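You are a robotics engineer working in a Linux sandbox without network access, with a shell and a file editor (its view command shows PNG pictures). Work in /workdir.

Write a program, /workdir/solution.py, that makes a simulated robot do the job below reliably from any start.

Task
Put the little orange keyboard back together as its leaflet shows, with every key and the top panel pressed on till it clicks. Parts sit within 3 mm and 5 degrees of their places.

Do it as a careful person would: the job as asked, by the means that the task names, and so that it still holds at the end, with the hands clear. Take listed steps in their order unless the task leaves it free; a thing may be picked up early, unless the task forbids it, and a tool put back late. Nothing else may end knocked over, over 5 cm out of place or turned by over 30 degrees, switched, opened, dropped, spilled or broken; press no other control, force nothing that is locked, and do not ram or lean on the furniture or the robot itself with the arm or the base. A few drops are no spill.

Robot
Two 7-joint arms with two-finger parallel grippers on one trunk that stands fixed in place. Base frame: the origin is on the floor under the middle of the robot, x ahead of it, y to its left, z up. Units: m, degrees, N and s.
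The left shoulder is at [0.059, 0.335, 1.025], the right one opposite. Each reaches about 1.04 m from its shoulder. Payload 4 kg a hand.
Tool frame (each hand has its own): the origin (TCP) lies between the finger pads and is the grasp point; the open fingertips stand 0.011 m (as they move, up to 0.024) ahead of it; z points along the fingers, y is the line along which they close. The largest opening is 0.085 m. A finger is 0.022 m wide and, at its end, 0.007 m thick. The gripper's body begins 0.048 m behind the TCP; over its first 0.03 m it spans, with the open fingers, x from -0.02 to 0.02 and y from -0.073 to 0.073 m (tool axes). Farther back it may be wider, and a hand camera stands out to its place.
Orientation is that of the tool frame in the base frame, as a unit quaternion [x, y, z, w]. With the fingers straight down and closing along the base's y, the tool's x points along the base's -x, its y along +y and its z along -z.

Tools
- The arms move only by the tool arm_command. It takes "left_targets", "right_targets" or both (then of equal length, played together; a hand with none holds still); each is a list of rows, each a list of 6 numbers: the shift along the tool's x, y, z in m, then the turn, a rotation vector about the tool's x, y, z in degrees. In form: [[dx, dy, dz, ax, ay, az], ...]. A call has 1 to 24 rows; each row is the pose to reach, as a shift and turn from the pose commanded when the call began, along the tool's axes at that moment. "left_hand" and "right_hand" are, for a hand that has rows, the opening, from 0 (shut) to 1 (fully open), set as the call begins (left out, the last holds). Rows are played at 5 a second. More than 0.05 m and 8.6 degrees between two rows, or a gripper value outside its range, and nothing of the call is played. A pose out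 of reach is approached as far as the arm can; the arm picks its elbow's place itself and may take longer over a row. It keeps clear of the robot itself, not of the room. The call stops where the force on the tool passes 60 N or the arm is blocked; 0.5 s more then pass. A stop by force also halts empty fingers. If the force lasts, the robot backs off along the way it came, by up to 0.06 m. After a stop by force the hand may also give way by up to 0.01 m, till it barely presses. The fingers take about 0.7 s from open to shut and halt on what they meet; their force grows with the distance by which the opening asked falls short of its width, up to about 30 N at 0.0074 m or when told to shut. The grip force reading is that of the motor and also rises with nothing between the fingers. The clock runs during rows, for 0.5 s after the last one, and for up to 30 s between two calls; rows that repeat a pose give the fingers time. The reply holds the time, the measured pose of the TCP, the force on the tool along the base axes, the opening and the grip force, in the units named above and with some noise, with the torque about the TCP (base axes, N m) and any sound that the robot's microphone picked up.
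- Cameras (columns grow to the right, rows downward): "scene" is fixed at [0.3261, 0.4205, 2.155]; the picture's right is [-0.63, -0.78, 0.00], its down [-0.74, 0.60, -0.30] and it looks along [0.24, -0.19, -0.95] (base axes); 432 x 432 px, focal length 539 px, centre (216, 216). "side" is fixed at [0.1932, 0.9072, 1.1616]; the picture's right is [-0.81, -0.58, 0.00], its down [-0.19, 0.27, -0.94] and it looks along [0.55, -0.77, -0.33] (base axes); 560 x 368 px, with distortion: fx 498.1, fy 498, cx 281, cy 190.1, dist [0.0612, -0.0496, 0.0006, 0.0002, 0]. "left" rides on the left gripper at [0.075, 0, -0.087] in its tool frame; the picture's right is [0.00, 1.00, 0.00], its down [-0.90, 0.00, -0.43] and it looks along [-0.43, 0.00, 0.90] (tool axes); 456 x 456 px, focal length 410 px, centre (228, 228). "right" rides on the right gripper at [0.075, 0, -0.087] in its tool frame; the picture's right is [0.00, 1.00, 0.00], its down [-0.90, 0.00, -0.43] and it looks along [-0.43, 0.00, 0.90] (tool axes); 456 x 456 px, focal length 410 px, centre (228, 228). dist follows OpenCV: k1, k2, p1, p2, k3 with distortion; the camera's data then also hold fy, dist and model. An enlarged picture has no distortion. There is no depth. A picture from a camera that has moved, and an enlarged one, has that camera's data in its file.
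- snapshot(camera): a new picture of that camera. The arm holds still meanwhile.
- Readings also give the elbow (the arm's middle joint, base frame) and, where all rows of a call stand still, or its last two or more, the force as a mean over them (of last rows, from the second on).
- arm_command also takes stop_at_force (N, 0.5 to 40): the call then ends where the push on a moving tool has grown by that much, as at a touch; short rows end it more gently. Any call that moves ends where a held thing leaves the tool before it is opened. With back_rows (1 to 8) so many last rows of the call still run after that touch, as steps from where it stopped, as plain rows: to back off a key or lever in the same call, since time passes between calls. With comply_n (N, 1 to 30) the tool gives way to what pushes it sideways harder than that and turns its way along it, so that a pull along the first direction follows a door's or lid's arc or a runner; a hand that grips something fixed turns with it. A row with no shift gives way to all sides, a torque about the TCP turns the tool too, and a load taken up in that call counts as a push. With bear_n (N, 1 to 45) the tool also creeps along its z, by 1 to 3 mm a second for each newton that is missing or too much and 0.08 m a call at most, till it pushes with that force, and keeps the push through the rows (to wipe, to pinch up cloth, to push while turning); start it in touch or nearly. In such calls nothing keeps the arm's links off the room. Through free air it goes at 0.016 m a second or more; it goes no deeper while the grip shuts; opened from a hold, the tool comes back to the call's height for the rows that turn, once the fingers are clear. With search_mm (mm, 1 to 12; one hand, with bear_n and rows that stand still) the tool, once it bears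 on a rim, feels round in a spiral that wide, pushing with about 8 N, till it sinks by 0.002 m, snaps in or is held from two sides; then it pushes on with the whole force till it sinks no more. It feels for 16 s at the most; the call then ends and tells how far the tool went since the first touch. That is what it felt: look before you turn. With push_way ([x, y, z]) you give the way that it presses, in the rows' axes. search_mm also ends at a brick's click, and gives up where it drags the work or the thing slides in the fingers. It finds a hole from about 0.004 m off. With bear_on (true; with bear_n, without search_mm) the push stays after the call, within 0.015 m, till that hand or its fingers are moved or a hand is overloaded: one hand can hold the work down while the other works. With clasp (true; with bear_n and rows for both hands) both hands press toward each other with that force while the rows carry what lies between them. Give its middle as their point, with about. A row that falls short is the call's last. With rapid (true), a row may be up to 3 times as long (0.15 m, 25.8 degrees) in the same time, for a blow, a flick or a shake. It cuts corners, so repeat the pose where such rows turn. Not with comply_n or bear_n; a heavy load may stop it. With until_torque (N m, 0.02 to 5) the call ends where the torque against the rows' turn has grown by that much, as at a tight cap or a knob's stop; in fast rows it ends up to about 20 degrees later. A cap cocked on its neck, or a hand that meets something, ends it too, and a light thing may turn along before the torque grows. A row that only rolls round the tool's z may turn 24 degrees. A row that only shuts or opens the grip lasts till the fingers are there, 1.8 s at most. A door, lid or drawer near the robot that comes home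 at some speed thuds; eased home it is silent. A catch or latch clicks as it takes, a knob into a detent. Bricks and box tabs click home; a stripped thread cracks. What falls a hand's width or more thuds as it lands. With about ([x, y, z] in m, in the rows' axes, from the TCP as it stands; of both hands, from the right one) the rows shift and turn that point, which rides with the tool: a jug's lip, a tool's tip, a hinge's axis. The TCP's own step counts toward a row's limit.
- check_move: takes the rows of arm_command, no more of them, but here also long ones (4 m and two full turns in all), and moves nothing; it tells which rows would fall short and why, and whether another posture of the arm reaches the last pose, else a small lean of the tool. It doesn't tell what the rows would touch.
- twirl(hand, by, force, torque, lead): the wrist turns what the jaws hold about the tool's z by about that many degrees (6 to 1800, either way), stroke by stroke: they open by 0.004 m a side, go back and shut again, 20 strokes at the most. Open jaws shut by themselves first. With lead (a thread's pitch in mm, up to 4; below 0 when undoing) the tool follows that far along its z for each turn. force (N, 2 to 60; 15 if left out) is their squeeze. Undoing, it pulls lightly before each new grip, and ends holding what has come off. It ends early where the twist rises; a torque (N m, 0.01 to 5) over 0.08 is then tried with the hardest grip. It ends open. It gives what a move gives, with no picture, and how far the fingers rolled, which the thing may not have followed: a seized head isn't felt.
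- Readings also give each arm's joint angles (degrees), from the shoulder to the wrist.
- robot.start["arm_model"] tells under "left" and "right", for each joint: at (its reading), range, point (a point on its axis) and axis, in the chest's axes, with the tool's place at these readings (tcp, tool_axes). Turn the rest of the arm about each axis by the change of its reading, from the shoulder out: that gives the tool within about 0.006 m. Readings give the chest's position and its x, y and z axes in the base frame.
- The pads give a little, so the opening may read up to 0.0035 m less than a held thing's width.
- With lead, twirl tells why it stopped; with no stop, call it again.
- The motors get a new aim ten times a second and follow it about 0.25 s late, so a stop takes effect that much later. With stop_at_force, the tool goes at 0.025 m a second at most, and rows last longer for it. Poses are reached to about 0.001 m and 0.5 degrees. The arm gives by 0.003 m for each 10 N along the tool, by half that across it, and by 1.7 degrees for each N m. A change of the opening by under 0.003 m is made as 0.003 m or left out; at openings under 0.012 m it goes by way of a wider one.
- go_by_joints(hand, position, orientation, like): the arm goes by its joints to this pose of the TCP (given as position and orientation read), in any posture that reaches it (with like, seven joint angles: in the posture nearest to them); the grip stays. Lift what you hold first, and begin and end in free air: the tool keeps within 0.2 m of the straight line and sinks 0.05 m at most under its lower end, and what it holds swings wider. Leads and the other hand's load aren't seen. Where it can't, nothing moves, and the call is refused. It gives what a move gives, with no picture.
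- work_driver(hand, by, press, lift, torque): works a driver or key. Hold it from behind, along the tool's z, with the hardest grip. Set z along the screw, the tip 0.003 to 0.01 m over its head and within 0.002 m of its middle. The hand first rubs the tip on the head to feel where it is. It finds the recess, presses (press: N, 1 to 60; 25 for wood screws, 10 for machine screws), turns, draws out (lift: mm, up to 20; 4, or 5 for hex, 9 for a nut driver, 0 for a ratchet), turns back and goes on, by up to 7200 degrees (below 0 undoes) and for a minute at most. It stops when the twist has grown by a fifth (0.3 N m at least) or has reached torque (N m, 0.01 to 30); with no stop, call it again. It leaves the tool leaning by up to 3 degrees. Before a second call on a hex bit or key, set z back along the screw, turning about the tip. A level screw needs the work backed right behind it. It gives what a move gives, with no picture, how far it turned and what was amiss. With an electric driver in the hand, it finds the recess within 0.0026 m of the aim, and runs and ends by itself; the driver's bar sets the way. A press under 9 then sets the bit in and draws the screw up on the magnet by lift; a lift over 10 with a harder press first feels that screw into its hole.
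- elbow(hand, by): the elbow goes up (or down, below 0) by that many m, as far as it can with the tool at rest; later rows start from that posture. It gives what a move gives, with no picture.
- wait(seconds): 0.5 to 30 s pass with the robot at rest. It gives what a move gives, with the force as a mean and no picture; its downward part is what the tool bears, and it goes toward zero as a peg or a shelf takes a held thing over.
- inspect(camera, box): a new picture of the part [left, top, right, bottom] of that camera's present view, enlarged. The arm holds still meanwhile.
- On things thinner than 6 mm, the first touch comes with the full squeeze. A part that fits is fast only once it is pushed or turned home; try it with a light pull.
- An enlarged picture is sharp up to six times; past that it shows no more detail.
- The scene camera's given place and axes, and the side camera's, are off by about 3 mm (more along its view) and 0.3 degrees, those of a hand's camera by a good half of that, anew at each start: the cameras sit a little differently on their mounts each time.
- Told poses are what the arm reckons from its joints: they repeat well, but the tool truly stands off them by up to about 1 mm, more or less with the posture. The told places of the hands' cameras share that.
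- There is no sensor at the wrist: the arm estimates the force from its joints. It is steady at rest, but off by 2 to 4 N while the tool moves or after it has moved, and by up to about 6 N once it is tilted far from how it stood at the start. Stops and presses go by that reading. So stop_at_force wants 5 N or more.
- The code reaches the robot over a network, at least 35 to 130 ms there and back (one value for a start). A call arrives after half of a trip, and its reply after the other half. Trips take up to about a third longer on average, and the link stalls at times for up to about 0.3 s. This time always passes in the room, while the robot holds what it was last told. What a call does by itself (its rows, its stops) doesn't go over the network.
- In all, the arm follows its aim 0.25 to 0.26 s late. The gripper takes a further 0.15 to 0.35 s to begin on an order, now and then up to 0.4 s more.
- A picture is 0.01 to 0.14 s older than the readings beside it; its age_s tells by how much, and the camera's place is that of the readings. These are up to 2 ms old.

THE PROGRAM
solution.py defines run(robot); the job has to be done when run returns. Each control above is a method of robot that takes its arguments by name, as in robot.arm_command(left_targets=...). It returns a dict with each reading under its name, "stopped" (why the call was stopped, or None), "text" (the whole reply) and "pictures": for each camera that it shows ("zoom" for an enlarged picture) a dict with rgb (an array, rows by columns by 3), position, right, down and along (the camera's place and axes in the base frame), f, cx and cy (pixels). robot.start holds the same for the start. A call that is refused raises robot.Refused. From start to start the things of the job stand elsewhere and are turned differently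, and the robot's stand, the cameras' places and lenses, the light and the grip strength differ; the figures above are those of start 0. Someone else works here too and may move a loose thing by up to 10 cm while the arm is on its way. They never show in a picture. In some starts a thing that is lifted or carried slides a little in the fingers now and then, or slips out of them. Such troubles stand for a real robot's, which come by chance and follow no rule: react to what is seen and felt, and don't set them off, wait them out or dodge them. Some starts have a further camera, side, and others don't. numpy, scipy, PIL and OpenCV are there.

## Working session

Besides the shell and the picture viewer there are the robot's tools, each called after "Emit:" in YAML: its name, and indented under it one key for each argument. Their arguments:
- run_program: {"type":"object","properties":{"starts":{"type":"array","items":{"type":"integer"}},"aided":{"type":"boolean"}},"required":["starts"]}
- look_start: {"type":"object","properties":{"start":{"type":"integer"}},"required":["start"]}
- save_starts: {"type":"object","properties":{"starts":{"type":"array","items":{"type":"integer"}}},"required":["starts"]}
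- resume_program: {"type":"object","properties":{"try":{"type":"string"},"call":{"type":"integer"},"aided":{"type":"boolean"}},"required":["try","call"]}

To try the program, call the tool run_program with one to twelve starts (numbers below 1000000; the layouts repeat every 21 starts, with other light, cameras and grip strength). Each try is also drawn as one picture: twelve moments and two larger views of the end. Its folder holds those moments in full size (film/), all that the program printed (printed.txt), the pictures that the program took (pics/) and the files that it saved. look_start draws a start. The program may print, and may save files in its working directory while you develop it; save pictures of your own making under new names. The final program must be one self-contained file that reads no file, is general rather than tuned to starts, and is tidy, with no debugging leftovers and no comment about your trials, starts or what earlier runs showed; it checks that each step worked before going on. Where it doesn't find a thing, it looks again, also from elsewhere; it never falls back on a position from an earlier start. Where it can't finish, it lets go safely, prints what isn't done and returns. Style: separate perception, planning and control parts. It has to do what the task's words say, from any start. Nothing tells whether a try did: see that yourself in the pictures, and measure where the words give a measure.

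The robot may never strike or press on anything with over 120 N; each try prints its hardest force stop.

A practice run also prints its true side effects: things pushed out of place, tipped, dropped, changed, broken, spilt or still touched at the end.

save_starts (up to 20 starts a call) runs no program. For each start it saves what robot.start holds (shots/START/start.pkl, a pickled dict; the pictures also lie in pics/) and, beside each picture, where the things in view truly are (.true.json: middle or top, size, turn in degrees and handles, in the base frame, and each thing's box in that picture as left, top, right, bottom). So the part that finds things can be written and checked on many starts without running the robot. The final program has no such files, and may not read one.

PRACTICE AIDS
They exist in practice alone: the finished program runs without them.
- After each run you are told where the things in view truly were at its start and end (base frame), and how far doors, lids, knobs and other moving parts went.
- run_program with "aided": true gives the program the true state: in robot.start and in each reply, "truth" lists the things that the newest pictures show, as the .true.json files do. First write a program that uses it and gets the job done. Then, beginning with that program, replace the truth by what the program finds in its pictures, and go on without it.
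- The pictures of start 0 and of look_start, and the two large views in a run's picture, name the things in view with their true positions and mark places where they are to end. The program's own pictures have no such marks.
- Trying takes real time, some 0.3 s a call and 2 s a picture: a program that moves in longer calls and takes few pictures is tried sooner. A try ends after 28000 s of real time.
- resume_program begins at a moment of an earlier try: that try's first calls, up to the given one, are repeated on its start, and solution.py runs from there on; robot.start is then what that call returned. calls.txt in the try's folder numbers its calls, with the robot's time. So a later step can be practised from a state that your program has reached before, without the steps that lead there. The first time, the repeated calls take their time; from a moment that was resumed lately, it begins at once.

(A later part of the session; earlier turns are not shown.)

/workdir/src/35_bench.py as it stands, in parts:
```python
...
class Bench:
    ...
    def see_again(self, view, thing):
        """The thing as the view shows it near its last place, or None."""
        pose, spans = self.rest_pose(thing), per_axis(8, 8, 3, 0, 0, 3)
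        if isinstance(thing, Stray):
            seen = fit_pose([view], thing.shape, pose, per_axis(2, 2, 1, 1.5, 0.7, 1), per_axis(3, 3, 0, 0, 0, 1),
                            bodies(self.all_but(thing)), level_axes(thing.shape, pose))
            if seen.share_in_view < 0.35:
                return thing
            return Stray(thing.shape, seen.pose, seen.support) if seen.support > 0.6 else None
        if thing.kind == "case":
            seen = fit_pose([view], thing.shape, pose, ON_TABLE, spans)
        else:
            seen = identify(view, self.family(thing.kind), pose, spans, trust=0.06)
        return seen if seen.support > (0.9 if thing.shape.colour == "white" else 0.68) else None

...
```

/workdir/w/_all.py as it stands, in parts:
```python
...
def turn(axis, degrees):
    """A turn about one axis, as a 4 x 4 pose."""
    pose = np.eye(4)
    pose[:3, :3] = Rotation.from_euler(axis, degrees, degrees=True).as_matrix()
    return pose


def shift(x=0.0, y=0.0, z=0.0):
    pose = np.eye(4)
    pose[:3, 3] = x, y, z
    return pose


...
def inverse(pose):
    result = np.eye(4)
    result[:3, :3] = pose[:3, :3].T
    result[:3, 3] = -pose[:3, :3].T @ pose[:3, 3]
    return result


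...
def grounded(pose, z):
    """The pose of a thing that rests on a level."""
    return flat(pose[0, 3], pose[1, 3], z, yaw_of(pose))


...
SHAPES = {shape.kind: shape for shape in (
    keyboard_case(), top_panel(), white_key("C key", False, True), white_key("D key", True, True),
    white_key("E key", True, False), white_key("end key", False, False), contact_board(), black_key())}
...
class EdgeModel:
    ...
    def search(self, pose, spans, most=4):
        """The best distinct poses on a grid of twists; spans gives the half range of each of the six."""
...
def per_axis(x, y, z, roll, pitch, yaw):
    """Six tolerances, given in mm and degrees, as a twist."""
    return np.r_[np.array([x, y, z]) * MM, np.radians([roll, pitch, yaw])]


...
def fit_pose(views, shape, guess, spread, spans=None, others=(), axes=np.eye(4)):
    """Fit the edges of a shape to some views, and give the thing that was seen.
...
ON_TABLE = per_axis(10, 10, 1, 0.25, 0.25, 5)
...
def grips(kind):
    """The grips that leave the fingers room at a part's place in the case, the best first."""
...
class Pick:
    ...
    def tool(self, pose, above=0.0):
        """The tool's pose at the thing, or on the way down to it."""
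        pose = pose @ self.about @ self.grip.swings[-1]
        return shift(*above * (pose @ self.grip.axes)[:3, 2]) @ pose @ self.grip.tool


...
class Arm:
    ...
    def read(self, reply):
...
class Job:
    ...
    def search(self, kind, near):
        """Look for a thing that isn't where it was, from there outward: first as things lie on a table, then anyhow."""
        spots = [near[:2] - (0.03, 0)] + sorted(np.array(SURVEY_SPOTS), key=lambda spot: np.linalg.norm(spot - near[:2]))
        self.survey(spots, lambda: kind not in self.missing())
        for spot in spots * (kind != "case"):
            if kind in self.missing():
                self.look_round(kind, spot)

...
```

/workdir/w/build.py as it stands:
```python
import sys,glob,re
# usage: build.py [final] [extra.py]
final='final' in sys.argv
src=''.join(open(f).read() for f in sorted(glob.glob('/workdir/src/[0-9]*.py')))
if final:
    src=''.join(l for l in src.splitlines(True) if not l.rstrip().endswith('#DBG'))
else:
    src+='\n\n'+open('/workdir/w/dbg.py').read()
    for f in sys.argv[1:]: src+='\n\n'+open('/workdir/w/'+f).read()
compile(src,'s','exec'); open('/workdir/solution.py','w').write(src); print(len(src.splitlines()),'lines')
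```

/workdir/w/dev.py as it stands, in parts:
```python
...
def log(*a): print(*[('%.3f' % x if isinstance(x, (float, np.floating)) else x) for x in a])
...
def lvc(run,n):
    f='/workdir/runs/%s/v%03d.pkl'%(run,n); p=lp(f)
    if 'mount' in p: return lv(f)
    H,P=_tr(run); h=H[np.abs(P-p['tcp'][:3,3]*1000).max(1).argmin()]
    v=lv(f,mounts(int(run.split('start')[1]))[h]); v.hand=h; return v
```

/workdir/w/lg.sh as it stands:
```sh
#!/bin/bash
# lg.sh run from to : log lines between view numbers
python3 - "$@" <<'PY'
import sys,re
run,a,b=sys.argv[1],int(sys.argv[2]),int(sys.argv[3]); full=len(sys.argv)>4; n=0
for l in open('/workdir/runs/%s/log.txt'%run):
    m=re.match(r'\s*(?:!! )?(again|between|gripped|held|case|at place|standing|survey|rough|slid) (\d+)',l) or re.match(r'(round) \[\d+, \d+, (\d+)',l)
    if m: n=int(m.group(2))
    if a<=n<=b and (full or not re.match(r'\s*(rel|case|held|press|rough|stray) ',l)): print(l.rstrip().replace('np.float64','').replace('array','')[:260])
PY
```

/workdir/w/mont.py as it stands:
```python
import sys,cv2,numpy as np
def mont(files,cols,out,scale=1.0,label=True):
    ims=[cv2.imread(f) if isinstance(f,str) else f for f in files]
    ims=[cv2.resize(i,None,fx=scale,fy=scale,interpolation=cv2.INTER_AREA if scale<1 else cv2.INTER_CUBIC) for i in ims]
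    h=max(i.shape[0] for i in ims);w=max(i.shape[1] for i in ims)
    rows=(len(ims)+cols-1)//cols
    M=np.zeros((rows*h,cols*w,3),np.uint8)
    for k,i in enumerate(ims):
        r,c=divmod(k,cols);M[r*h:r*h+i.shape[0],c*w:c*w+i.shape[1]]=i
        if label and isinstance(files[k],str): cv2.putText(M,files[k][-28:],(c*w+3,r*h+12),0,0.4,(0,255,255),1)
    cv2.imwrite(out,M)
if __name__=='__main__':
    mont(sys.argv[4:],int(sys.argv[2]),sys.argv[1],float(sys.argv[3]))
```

Emit:
run_program:
  starts: [40,24,27,35,37,21]

```text
start 40: the program ran to its end; ended at 758 s after 585 calls; force stops 0; side effects: none; picture: runs/032_start40/film.png
truly, at the start (base frame, m): keyboard case middle [0.731, 0.091, 0.764], turned -101.0 degrees; contact board middle [0.826, 0.374, 0.745], turned -92.0 degrees; black key middle [0.652, 0.466, 0.753], turned -82.0 degrees; black key middle [0.603, 0.529, 0.753], turned -76.0 degrees; black key middle [0.679, -0.268, 0.753], turned -92.0 degrees; black key middle [0.684, -0.301, 0.753], turned -92.0 degrees; black key middle [0.674, -0.358, 0.753], turned -71.0 degrees; white key middle [0.714, -0.123, 0.748], turned -87.0 degrees; white key middle [0.729, 0.25, 0.748], turned -91.0 degrees; white key middle [0.634, 0.359, 0.748], turned -85.0 degrees; white key middle [0.72, 0.413, 0.748], turned -87.0 degrees; white key middle [0.7, -0.067, 0.748], turned -90.0 degrees; white key middle [0.698, -0.219, 0.748], turned -86.0 degrees; white key middle [0.717, -0.175, 0.748], turned -90.0 degrees; white key middle [0.705, 0.295, 0.748], turned -92.0 degrees; top panel middle [0.846, -0.17, 0.749], turned -85.0 degrees
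truly, at the end (base frame, m): keyboard case middle [0.727, 0.091, 0.764], turned -101.0 degrees; contact board middle [0.732, 0.09, 0.753], turned 79.0 degrees; black key middle [0.748, 0.159, 0.773], turned -101.0 degrees; black key middle [0.744, 0.136, 0.773], turned -101.0 degrees; black key middle [0.731, 0.067, 0.773], turned -101.0 degrees; black key middle [0.726, 0.044, 0.773], turned -100.0 degrees; black key middle [0.735, 0.09, 0.773], turned -101.0 degrees; white key middle [0.714, 0.106, 0.768], turned -101.0 degrees; white key middle [0.723, 0.152, 0.768], turned -101.0 degrees; white key middle [0.718, 0.129, 0.768], turned -101.0 degrees; white key middle [0.727, 0.175, 0.768], turned -101.0 degrees; white key middle [0.71, 0.083, 0.768], turned -101.0 degrees; white key middle [0.705, 0.06, 0.768], turned -101.0 degrees; white key middle [0.701, 0.036, 0.768], turned -101.0 degrees; white key middle [0.697, 0.013, 0.768], turned -100.0 degrees; top panel middle [0.79, 0.079, 0.787], turned -101.0 degrees
42    !! slid 42 black key [ 0.09 -0.02 -0.    0.   -1.36  0.01] 0.942
99    !! slid 99 D key [-0.17  0.09  0.02 -0.    3.99  0.08] 1.000
122    !! caught E key 2 1.231 5.097
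142    !! slid 142 end key [-1.21 -0.05 -0.02  0.    2.42 -0.06] 1.000
158    !! slid 158 panel [-0.08  0.03  0.08  0.    1.37 -0.04] 1.000

start 24: the program ran to its end; ended at 769 s after 572 calls; force stops 0; side effects: none; picture: runs/032_start24/film.png
truly, at the start (base frame, m): keyboard case middle [0.7, 0.104, 0.764], turned -92.0 degrees; contact board middle [0.841, 0.316, 0.745], turned -93.0 degrees; black key middle [0.763, 0.483, 0.753], turned -87.0 degrees; black key middle [0.632, 0.506, 0.753], turned -101.0 degrees; black key middle [0.603, -0.308, 0.753], turned -115.0 degrees; black key middle [0.759, -0.316, 0.753], turned -70.0 degrees; black key middle [0.738, -0.41, 0.753], turned -111.0 degrees; white key middle [0.703, -0.122, 0.748], turned -86.0 degrees; white key middle [0.712, 0.257, 0.748], turned -88.0 degrees; white key middle [0.624, 0.361, 0.748], turned -95.0 degrees; white key middle [0.694, 0.41, 0.748], turned -91.0 degrees; white key middle [0.723, -0.059, 0.748], turned -93.0 degrees; white key middle [0.67, -0.23, 0.748], turned -77.0 degrees; white key middle [0.711, -0.172, 0.748], turned -90.0 degrees; white key middle [0.652, 0.316, 0.748], turned -89.0 degrees; top panel middle [0.854, -0.15, 0.749], turned -90.0 degrees
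truly, at the end (base frame, m): keyboard case middle [0.702, 0.105, 0.764], turned -92.0 degrees; contact board middle [0.707, 0.105, 0.753], turned -92.0 degrees; black key middle [0.713, 0.175, 0.773], turned -92.0 degrees; black key middle [0.712, 0.152, 0.773], turned -92.0 degrees; black key middle [0.709, 0.082, 0.773], turned -92.0 degrees; black key middle [0.71, 0.105, 0.773], turned -92.0 degrees; black key middle [0.708, 0.058, 0.773], turned -92.0 degrees; white key middle [0.687, 0.118, 0.768], turned -92.0 degrees; white key middle [0.689, 0.165, 0.768], turned -92.0 degrees; white key middle [0.688, 0.141, 0.768], turned -92.0 degrees; white key middle [0.69, 0.188, 0.768], turned -92.0 degrees; white key middle [0.686, 0.094, 0.768], turned -92.0 degrees; white key middle [0.685, 0.071, 0.768], turned -93.0 degrees; white key middle [0.684, 0.047, 0.768], turned -92.0 degrees; white key middle [0.683, 0.024, 0.768], turned -92.0 degrees; top panel middle [0.766, 0.103, 0.787], turned -92.0 degrees
144       !! 710.300 stopped in row 3 (right hand): the held thing left the tool; the commanded pose is now the measured one

start 27: the program ran to its end; ended at 735 s after 567 calls; force stops 0; side effects: none; picture: runs/032_start27/film.png
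truly, at the start (base frame, m): keyboard case middle [0.679, 0.096, 0.764], turned -97.0 degrees; contact board middle [0.828, 0.37, 0.745], turned -86.0 degrees; black key middle [0.582, 0.469, 0.753], turned -73.0 degrees; black key middle [0.611, 0.544, 0.753], turned -54.0 degrees; black key middle [0.726, -0.283, 0.753], turned -97.0 degrees; black key middle [0.722, -0.335, 0.753], turned -91.0 degrees; black key middle [0.674, -0.39, 0.753], turned -60.0 degrees; white key middle [0.655, -0.122, 0.748], turned -85.0 degrees; white key middle [0.713, 0.251, 0.748], turned -94.0 degrees; white key middle [0.713, 0.367, 0.748], turned -93.0 degrees; white key middle [0.72, 0.423, 0.748], turned -87.0 degrees; white key middle [0.697, -0.074, 0.748], turned -88.0 degrees; white key middle [0.732, -0.231, 0.748], turned -92.0 degrees; white key middle [0.728, -0.177, 0.748], turned -84.0 degrees; white key middle [0.679, 0.31, 0.748], turned -92.0 degrees; top panel middle [0.85, -0.17, 0.749], turned -90.0 degrees
truly, at the end (base frame, m): keyboard case middle [0.68, 0.096, 0.764], turned -97.0 degrees; contact board middle [0.686, 0.096, 0.753], turned 83.0 degrees; black key middle [0.683, 0.049, 0.773], turned -97.0 degrees; black key middle [0.696, 0.165, 0.773], turned -97.0 degrees; black key middle [0.693, 0.142, 0.773], turned -97.0 degrees; black key middle [0.688, 0.095, 0.773], turned -97.0 degrees; black key middle [0.685, 0.072, 0.773], turned -97.0 degrees; white key middle [0.666, 0.11, 0.768], turned -97.0 degrees; white key middle [0.671, 0.157, 0.768], turned -97.0 degrees; white key middle [0.669, 0.133, 0.768], turned -97.0 degrees; white key middle [0.674, 0.18, 0.768], turned -97.0 degrees; white key middle [0.663, 0.086, 0.768], turned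 -96.0 degrees; white key middle [0.661, 0.063, 0.768], turned -97.0 degrees; white key middle [0.658, 0.04, 0.768], turned -97.0 degrees; white key middle [0.655, 0.016, 0.768], turned -96.0 degrees; top panel middle [0.744, 0.089, 0.787], turned -97.0 degrees
52    !! moving black key [560.   480.   739.54] -30.000 0.000
53 TROUBLE the black key doesn't lie as it did
100    !! slid 100 D key [ 0.13  0.11  1.78 -0.   -0.01 -0.02] 1.000
100    !! caught D key 3 0.911 13.449

start 35: the program ran to its end; ended at 735 s after 582 calls; force stops 0; side effects: none; picture: runs/032_start35/film.png
truly, at the start (base frame, m): keyboard case middle [0.7, 0.079, 0.764], turned -90.0 degrees; contact board middle [0.843, 0.339, 0.745], turned -103.0 degrees; black key middle [0.651, 0.454, 0.753], turned -94.0 degrees; black key middle [0.647, 0.555, 0.753], turned -89.0 degrees; black key middle [0.679, -0.288, 0.753], turned -96.0 degrees; black key middle [0.651, -0.332, 0.753], turned -91.0 degrees; black key middle [0.753, -0.406, 0.753], turned -70.0 degrees; white key middle [0.711, -0.118, 0.748], turned -97.0 degrees; white key middle [0.713, 0.241, 0.748], turned -83.0 degrees; white key middle [0.721, 0.353, 0.748], turned -97.0 degrees; white key middle [0.698, 0.404, 0.748], turned -93.0 degrees; white key middle [0.682, -0.062, 0.748], turned -93.0 degrees; white key middle [0.69, -0.23, 0.748], turned -79.0 degrees; white key middle [0.73, -0.172, 0.748], turned -87.0 degrees; white key middle [0.717, 0.295, 0.748], turned -87.0 degrees; top panel middle [0.867, -0.213, 0.749], turned -98.0 degrees
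truly, at the end (base frame, m): keyboard case middle [0.701, 0.079, 0.764], turned -90.0 degrees; contact board middle [0.706, 0.08, 0.753], turned 90.0 degrees; black key middle [0.709, 0.15, 0.773], turned -90.0 degrees; black key middle [0.709, 0.032, 0.773], turned -90.0 degrees; black key middle [0.709, 0.126, 0.773], turned -90.0 degrees; black key middle [0.709, 0.079, 0.773], turned -90.0 degrees; black key middle [0.709, 0.056, 0.773], turned -90.0 degrees; white key middle [0.685, 0.162, 0.768], turned -90.0 degrees; white key middle [0.685, 0.138, 0.768], turned -90.0 degrees; white key middle [0.685, 0.115, 0.768], turned -90.0 degrees; white key middle [0.685, 0.091, 0.768], turned -90.0 degrees; white key middle [0.686, 0.044, 0.768], turned -90.0 degrees; white key middle [0.686, 0.068, 0.768], turned -90.0 degrees; white key middle [0.686, 0.021, 0.768], turned -90.0 degrees; white key middle [0.686, -0.003, 0.768], turned -90.0 degrees; top panel middle [0.765, 0.08, 0.787], turned -90.0 degrees
8       !! 94.500 stopped in row 1 (left hand): the held thing left the tool; the commanded pose is now the measured one
96    !! slid 96 D key [-0.08  0.02 -0.01  0.    3.94 -0.25] 1.000
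102    !! moving D key [680.   -80.   739.99] 0.000 0.000
113    !! slid 113 D key [-0.   -0.16 -0.01  0.    3.79 -0.14] 1.000
143    !! slid 143 end key [-0.05 -0.03 -0.02  0.    2.55 -0.14] 1.000

start 37: the program ran to its end; ended at 758 s after 597 calls; force stops 0; side effects: none; picture: runs/032_start37/film.png
truly, at the start (base frame, m): keyboard case middle [0.727, 0.09, 0.764], turned -86.0 degrees; contact board middle [0.932, 0.347, 0.745], turned -99.0 degrees; black key middle [0.83, 0.476, 0.753], turned -91.0 degrees; black key middle [0.631, 0.523, 0.753], turned -85.0 degrees; black key middle [0.721, -0.287, 0.753], turned -87.0 degrees; black key middle [0.592, -0.263, 0.753], turned -92.0 degrees; black key middle [0.581, -0.389, 0.753], turned -105.0 degrees; white key middle [0.653, -0.128, 0.748], turned -95.0 degrees; white key middle [0.714, 0.241, 0.748], turned -90.0 degrees; white key middle [0.708, 0.359, 0.748], turned -91.0 degrees; white key middle [0.609, 0.4, 0.748], turned -90.0 degrees; white key middle [0.652, -0.068, 0.748], turned -88.0 degrees; white key middle [0.713, -0.222, 0.748], turned -85.0 degrees; white key middle [0.711, -0.172, 0.748], turned -90.0 degrees; white key middle [0.664, 0.299, 0.748], turned -94.0 degrees; top panel middle [0.844, -0.162, 0.749], turned -92.0 degrees
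truly, at the end (base frame, m): keyboard case middle [0.677, 0.086, 0.764], turned -86.0 degrees; contact board middle [0.682, 0.087, 0.753], turned 94.0 degrees; black key middle [0.68, 0.157, 0.773], turned -86.0 degrees; black key middle [0.681, 0.134, 0.773], turned -86.0 degrees; black key middle [0.685, 0.087, 0.773], turned -85.0 degrees; black key middle [0.687, 0.064, 0.773], turned -86.0 degrees; black key middle [0.689, 0.04, 0.773], turned -86.0 degrees; white key middle [0.661, 0.097, 0.768], turned -86.0 degrees; white key middle [0.657, 0.144, 0.768], turned -85.0 degrees; white key middle [0.659, 0.12, 0.768], turned -86.0 degrees; white key middle [0.655, 0.167, 0.768], turned -86.0 degrees; white key middle [0.663, 0.073, 0.768], turned -86.0 degrees; white key middle [0.664, 0.05, 0.768], turned -85.0 degrees; white key middle [0.666, 0.027, 0.768], turned -85.0 degrees; white key middle [0.668, 0.003, 0.768], turned -86.0 degrees; top panel middle [0.741, 0.091, 0.787], turned -86.0 degrees
146       !! 654.000 stopped in row 3 (left hand): the held thing left the tool; the commanded pose is now the measured one

start 21: the program ran to its end; ended at 774 s after 565 calls; force stops 0; side effects: none; picture: runs/032_start21/film.png
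truly, at the start (base frame, m): keyboard case middle [0.674, 0.09, 0.764], turned -85.0 degrees; contact board middle [0.873, 0.377, 0.745], turned -93.0 degrees; black key middle [0.733, 0.482, 0.753], turned -92.0 degrees; black key middle [0.751, 0.545, 0.753], turned -128.0 degrees; black key middle [0.645, -0.28, 0.753], turned -74.0 degrees; black key middle [0.827, -0.359, 0.753], turned -74.0 degrees; black key middle [0.682, -0.336, 0.753], turned -107.0 degrees; white key middle [0.702, -0.123, 0.748], turned -87.0 degrees; white key middle [0.673, 0.256, 0.748], turned -87.0 degrees; white key middle [0.67, 0.35, 0.748], turned -95.0 degrees; white key middle [0.681, 0.41, 0.748], turned -96.0 degrees; white key middle [0.705, -0.073, 0.748], turned -91.0 degrees; white key middle [0.713, -0.223, 0.748], turned -95.0 degrees; white key middle [0.697, -0.175, 0.748], turned -91.0 degrees; white key middle [0.715, 0.303, 0.748], turned -89.0 degrees; top panel middle [0.843, -0.116, 0.749], turned -87.0 degrees
truly, at the end (base frame, m): keyboard case middle [0.675, 0.091, 0.764], turned -86.0 degrees; contact board middle [0.68, 0.091, 0.753], turned 94.0 degrees; black key middle [0.678, 0.162, 0.773], turned -86.0 degrees; black key middle [0.679, 0.138, 0.773], turned -86.0 degrees; black key middle [0.683, 0.091, 0.773], turned -86.0 degrees; black key middle [0.687, 0.044, 0.773], turned -86.0 degrees; black key middle [0.685, 0.068, 0.773], turned -86.0 degrees; white key middle [0.659, 0.101, 0.768], turned -86.0 degrees; white key middle [0.655, 0.148, 0.768], turned -86.0 degrees; white key middle [0.657, 0.125, 0.768], turned -85.0 degrees; white key middle [0.653, 0.172, 0.768], turned -86.0 degrees; white key middle [0.66, 0.078, 0.768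], turned -86.0 degrees; white key middle [0.662, 0.054, 0.768], turned -86.0 degrees; white key middle [0.664, 0.031, 0.768], turned -86.0 degrees; white key middle [0.666, 0.008, 0.768], turned -86.0 degrees; top panel middle [0.739, 0.096, 0.787], turned -86.0 degrees
8       !! 94.100 stopped in row 1 (left hand): the held thing left the tool; the commanded pose is now the measured one
```

```bash
cd /workdir; cat > w/el.py <<'E'
import glob,re,sys,numpy as np,collections
for f in sorted(sum([glob.glob('/workdir/runs/%s*/trace.txt'%a) for a in sys.argv[1:]],[])):
    R=collections.defaultdict(list)
    for l in open(f):
        h=l.split()[1]; q=np.array(re.search(r'J \[(.*?)\]',l).group(1).split(),float); e=np.array(re.search(r'E \[(.*?)\]',l).group(1).split(),float)
        if float(l.split()[0])>0: R[h].append((e[1],e[0],e[2],q,l))
    r=min(R['r'],key=lambda t:t[0]); l=max(R['l'],key=lambda t:t[0])
    print(f[14:-10],'R',r[4].strip()[:150]); print('            L',l[4].strip()[:150])
    print('      inboard',max(t[0] for t in R['r']),min(t[0] for t in R['l']),'maxJ',np.abs([t[3] for t in R['r']+R['l']]).max(0))
E
python3 w/el.py 032; grep -h -E "refused|short|leant" runs/032*/log.txt | cut -c1-200 | head; w/lg.sh 032_start27 48 58;  w/lg.sh 032_start27 95 104 full; w/lg.sh 032_start35 100 108
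```

```text
032_start21 R 295.6 r [ 800 -366  780] yaw 16 w 21.6 J [-10  57  -1  83 -77  16  98] E [ 40 -40 125] F [ 2 -3  4] take persist
            L 183.0 l [730 563 810] yaw -38 w 21.6 J [-19  64  36  66 100 -71 -67] E [ 42  46 120] F [-1  2  2] take persist
      inboard 0.0 -3.0 maxJ [ 79.  80.  62. 124. 144.  89. 131.]
032_start24 R 16.6 r [ 481 -370 1011] yaw 0 w 85.2 J [-6 18 -1 92  0 71  6] E [ 19 -35 143] F [-1  2 -2] travel park persist
            L 103.3 l [821 344 889] yaw -67 w 85.2 J [-12  74  34  25 -78  90  96] E [ 46  42 114] F [ 0 -1  3] travel take persist
      inboard 3.0 4.0 maxJ [ 74.  82.  51. 132. 145.  90. 136.]
032_start27 R 246.8 r [ 650 -404  809] yaw 29 w 22.4 J [-14  46  14 106  88 -39 -48] E [ 35 -41 132] F [1 3 2] take persist
            L 37.3 l [ 710  480 1078] yaw 0 w 85.1 J [-17  32  -1  62  -7  62  18] E [ 27  40 138] F [0 0 0] travel look_down survey
      inboard 4.0 6.0 maxJ [ 79.  82.  70. 133. 128.  98. 110.]
032_start35 R 687.2 r [ 764 -249  890] yaw 82 w 85.1 J [-11  70  13  40 -66  88 112] E [ 45 -41 117] F [ 1  0 -2] travel take persist
            L 126.8 l [624 456 890] yaw -3 w 85.1 J [-23  31  -3 115  79 -15 -58] E [ 26  42 139] F [ 4 -1  2] travel take persist
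      inboard 4.0 7.0 maxJ [ 76.  82.  52. 123. 139.  89. 126.]
032_start37 R 707.3 r [ 742 -217  890] yaw 87 w 85.1 J [-11  68   3  43 123 -86 -67] E [ 44 -41 118] F [ 0  0 -3] travel take persist
            L 37.6 l [ 710  480 1078] yaw 0 w 85.1 J [-17  32  -1  62  -7  62  18] E [ 27  40 138] F [1 1 1] travel look_down survey
      inboard 3.0 0.0 maxJ [ 73.  82.  67. 134. 134.  88. 127.]
032_start40 R 706.3 r [ 728 -185  891] yaw 95 w 85.2 J [ -7  68  -3  36 -41  88 107] E [ 45 -38 118] F [-2  1  0] travel take persist
            L 177.5 l [575 523 860] yaw 14 w 21.6 J [-23  32   2 124  29 -16 -20] E [ 26  42 138] F [ 0 -1  2] travel take
      inboard 5.0 8.0 maxJ [ 71.  85.  69. 130. 138. 102. 120.]
   at place 51 [-0.49 -0.05  2.07 -0.1   0.08  0.03] 0.946
      ! 269.600 None stopped in row 1 (right hand): the force on the tool changed by as muc []
   touch True [ 0.29 -0.05  1.03]
      ! 272.000 snap None []
   pressed 0 1 [ 0.09 -0.45  0.13]
   at place 52 [-0.38  0.14  1.14 -0.16  0.07 -0.12] 0.950
   !! moving black key [560.   480.   739.54] -30.000 0.000
      posture right inf 0.500 [-5.56 17.58 -0.02 92.06  0.01 70.36  5.57]
take black key [579.78 467.86 739.54] -162.977 left cost 0.070 skew 0 [-10.75   0.    13.95] room 18.121
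      posture left inf 0.630 [ 15.29  31.7   39.19 129.87  35.41 -26.97 -44.73]
   again 53 black key ('black key', ([ -0.95,   0.48,  -0.27,   0.04,   0.04, 179.9 ]), (0.99))
TROUBLE the black key doesn't lie as it did
take black key [580.83 467.68 739.26] 16.927 left cost 0.000 skew 0 [-20.   0.  14.] room 18.204
   again 54 black key ('black key', ([-0.01,  0.08,  0.13, -0.01,  0.02, -0.02]), (1.0))
   between 55 [ 0.35  0.11 -0.69 -0.13 -0.18 -0.02] [ 0.31  0.17 -0.   -0.1  -0.04  0.22] 0.932
   gripped 56 [ 0.6   0.19 -0.61 -0.06 -0.03  0.6 ] 1.000
   gripped 95 [ 0.42 -0.79 -0.31 -0.    0.07 -0.96] 1.000
   held 96 [ 0.05 -0.03  0.    0.    0.    0.04] 1.000
   case 96 [ 0.93  1.11 -0.48  0.18 -0.42  0.04] 0.864
   rel [-0.6  -0.46 40.57 -0.38  0.48  0.06]
   held 97 [ 0.07 -0.03  0.    0.    0.    0.01] 1.000
   case 97 [ 0.54 -0.33  0.45 -0.05 -0.31 -0.  ] 0.881
   rel [ 0.52 -0.4  30.52  0.47  0.12 -0.01]
   held 98 [-0.07  0.    0.   -0.    0.    0.01] 1.000
   case 98 [-0.14  0.11  0.02 -0.07 -0.19 -0.15] 0.921
   rel [-0.27 -0.06 18.48  0.06  0.39  0.1 ]
      ! 466.100 None stopped in row 1 (right hand): the force on the tool changed by as muc []
   held 99 [ 0.06 -0.    0.01 -0.   -0.    0.05] 0.919
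   case 99 [-0.32  0.09 -0.27  0.02  0.01 -0.03] 0.884
   rel [-0.09  0.66 16.41 -0.04  0.01  0.15]
      ! 467.500 None stopped in row 1 (right hand): the force on the tool changed by as muc []
   held 100 [ 0.13  0.11  1.78 -0.   -0.01 -0.02] 1.000
   !! slid 100 D key [ 0.13  0.11  1.78 -0.   -0.01 -0.02] 1.000
   case 100 [ 0.02 -0.    0.07 -0.02 -0.01 -0.  ] 0.893
   rel [-0.07  0.74 17.93 -0.02  0.01  0.14]
   !! caught D key 3 0.911 13.449
   held 101 [-0.    0.01  0.    0.   -0.   -0.01] 1.000
   case 101 [ 0.14 -0.13 -0.12 -0.   -0.   -0.01] 0.896
   rel [-0.17 -0.23 18.75 -0.01  0.02  0.14]
   held 102 [-0.  0.  0.  0. -0.  0.] 1.000
   case 102 [ 0.46  0.28 -0.05  0.02 -0.    0.12] 0.879
   rel [ 0.45  0.04 12.4   0.04  0.02  0.17]
      ! 471.100 None stopped in row 1 (right hand): the force on the tool changed by as muc []
   held 103 [-0.01 -0.   -0.    0.    0.    0.02] 1.000
   case 103 [-0.14 -0.04 -0.11 -0.01 -0.01 -0.07] 0.865
   rel [-0.06 -0.31  8.54  0.14 -0.11 -0.33]
   case 104 [-0.8   0.42  0.02  0.08  0.76  0.08] 0.863
   at place 104 [-0.1  -0.28  2.62  0.02 -1.06  0.04] 1.000
      ! 479.500 None stopped in row 1 (right hand): the force on the tool changed by as muc []
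   touch True [-0.03 -0.06  0.53]
     press 14 [ 0.  -1.3  6.6] [616.63  92.56 775.99]
     press 24 [-0.9 -2.4 13.6] [616.64  92.51 775.9 ]
     press 33 [ 0.4 -2.  18.5] [616.61  92.55 775.92]
      ! 483.600 snap None []
     press 41 [-1.4 -3.4 25.8] [617.03  92.76 775.33]
   pressed 0 1 [-0.13 -0.26 -0.27]
   at place 101 [-0.04 -0.06  2.82 -0.01 -0.85  0.27] 1.000
      ! 458.500 None stopped in row 1 (right hand): the force on the tool changed by as muc []
   touch True [ 0.16 -0.02  0.38]
      ! 462.300 snap None []
   pressed 0 1 [-0.24  0.18 -0.32]
   at place 102 [ 0.04 -0.16  1.3  -0.03 -0.28  0.12] 1.000
   !! moving D key [680.   -80.   739.99] 0.000 0.000
take D key [681.49 -62.2  739.99] -2.495 right cost 0.109 skew 0 [-15.46   0.     3.75] room 6.356
   again 103 D key ('D key', ([ 0.09,  0.65,  0.12,  0.  , -0.05, -0.06]), (1.0))
   between 104 [-0.15  0.58 -0.03  0.01 -0.17  0.22] [-0.36  0.13  0.66  0.   -0.02  0.07] 0.924
   gripped 105 [ 0.1  -0.09  0.2   0.   -0.06  0.03] 1.000
round [106, 107, 108] D key [680.   -80.   739.99] [] []
take D key [680.06 -81.34 740.38] -0.112 right cost 0.000 skew 0 [-46.    0.   10.5] room 15.125
```

View /workdir/runs/032_start27/film.png

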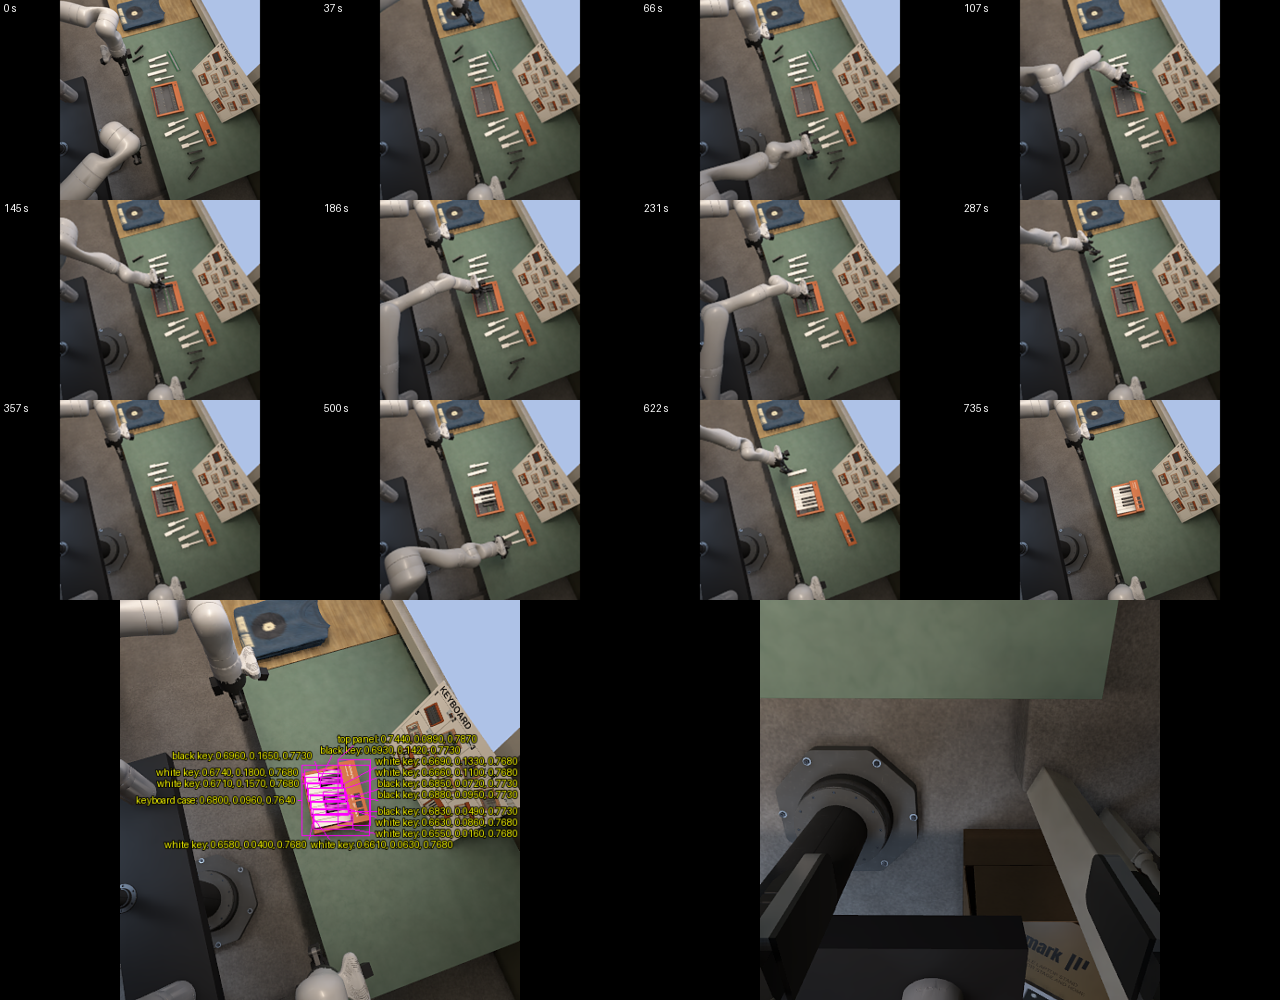

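```bash
cd /workdir/w && cat > t27.py <<'E'
from dev import *
import multiprocessing as mp
cv2.setNumThreads(1)
def one(run):
    L=open('../runs/%s/log.txt'%run).read().splitlines(); out=[]
    for i,l in enumerate(L):
        if not l.startswith('take black key') or 'cost 0.000' not in l: continue
        a=[x for x in L[i+1:i+6] if x.strip().startswith('again')]; b=[x for x in L[i+1:i+7] if x.strip().startswith('between')]
        if not a or not b: continue
        va,vb=lvc(run,int(a[0].split()[1])),lvc(run,int(b[0].split()[1]))
        P=vb.tool@inverse(grips('black key')[0].tool); sh=SHAPES['black key']
        P=fit_pose([vb],sh,P,per_axis(3,3,1,.4,.4,1),per_axis(3,3,0,0,0,1)).pose; P=grounded(P,P[2,3]); r=[]
        for v in (va,vb):
            G=P@shift(*np.random.randn(2)*0.001)
            s=[fit_pose([v],sh,G@turn('z',ab),ON_TABLE,per_axis(8,8,3,0,0,3)) for ab in (0,180)]
            r+=[s[0].support,s[0].support-s[1].support]
        out.append((run,va.n,*r))
    return out
runs=[os.path.basename(f) for p in ('032','030','029') for f in glob.glob('../runs/%s*'%p)]
with mp.Pool(2) as p: R=sum(p.map(one,runs),[])
A=np.array([r[2:] for r in R]); print(len(A)); print(np.percentile(A,[0,5,25,50],axis=0))
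for r in sorted(R,key=lambda r:min(r[3],r[5]))[:10]: print(r[:2],np.array(r[2:]))
E
OMP_NUM_THREADS=1 python3 t27.py
```

```text
92
[[ 0.86  0.08  0.81 -0.06]
 [ 0.91  0.12  0.85  0.03]
 [ 0.96  0.14  0.9   0.08]
 [ 0.98  0.16  0.94  0.1 ]]
('032_start37', '016') [ 0.97  0.19  0.85 -0.06]
('030_start3', '062') [ 0.93  0.15  0.83 -0.02]
('032_start21', '043') [0.95 0.18 0.81 0.01]
('032_start37', '044') [0.96 0.12 0.87 0.01]
('032_start37', '034') [0.99 0.17 0.87 0.03]
('030_start3', '099') [0.97 0.18 0.89 0.03]
('030_start3', '039') [0.98 0.15 0.85 0.03]
('030_start6', '054') [0.94 0.16 0.85 0.04]
('030_start18', '032') [0.99 0.14 0.93 0.04]
('032_start35', '014') [1.   0.15 0.86 0.05]
```

```bash
cd /workdir && sed -i 's/spans, trust=0.06)/spans, trust=0.04)/' src/35_bench.py && python3 w/build.py e7.py
```

```text
2247 lines
```

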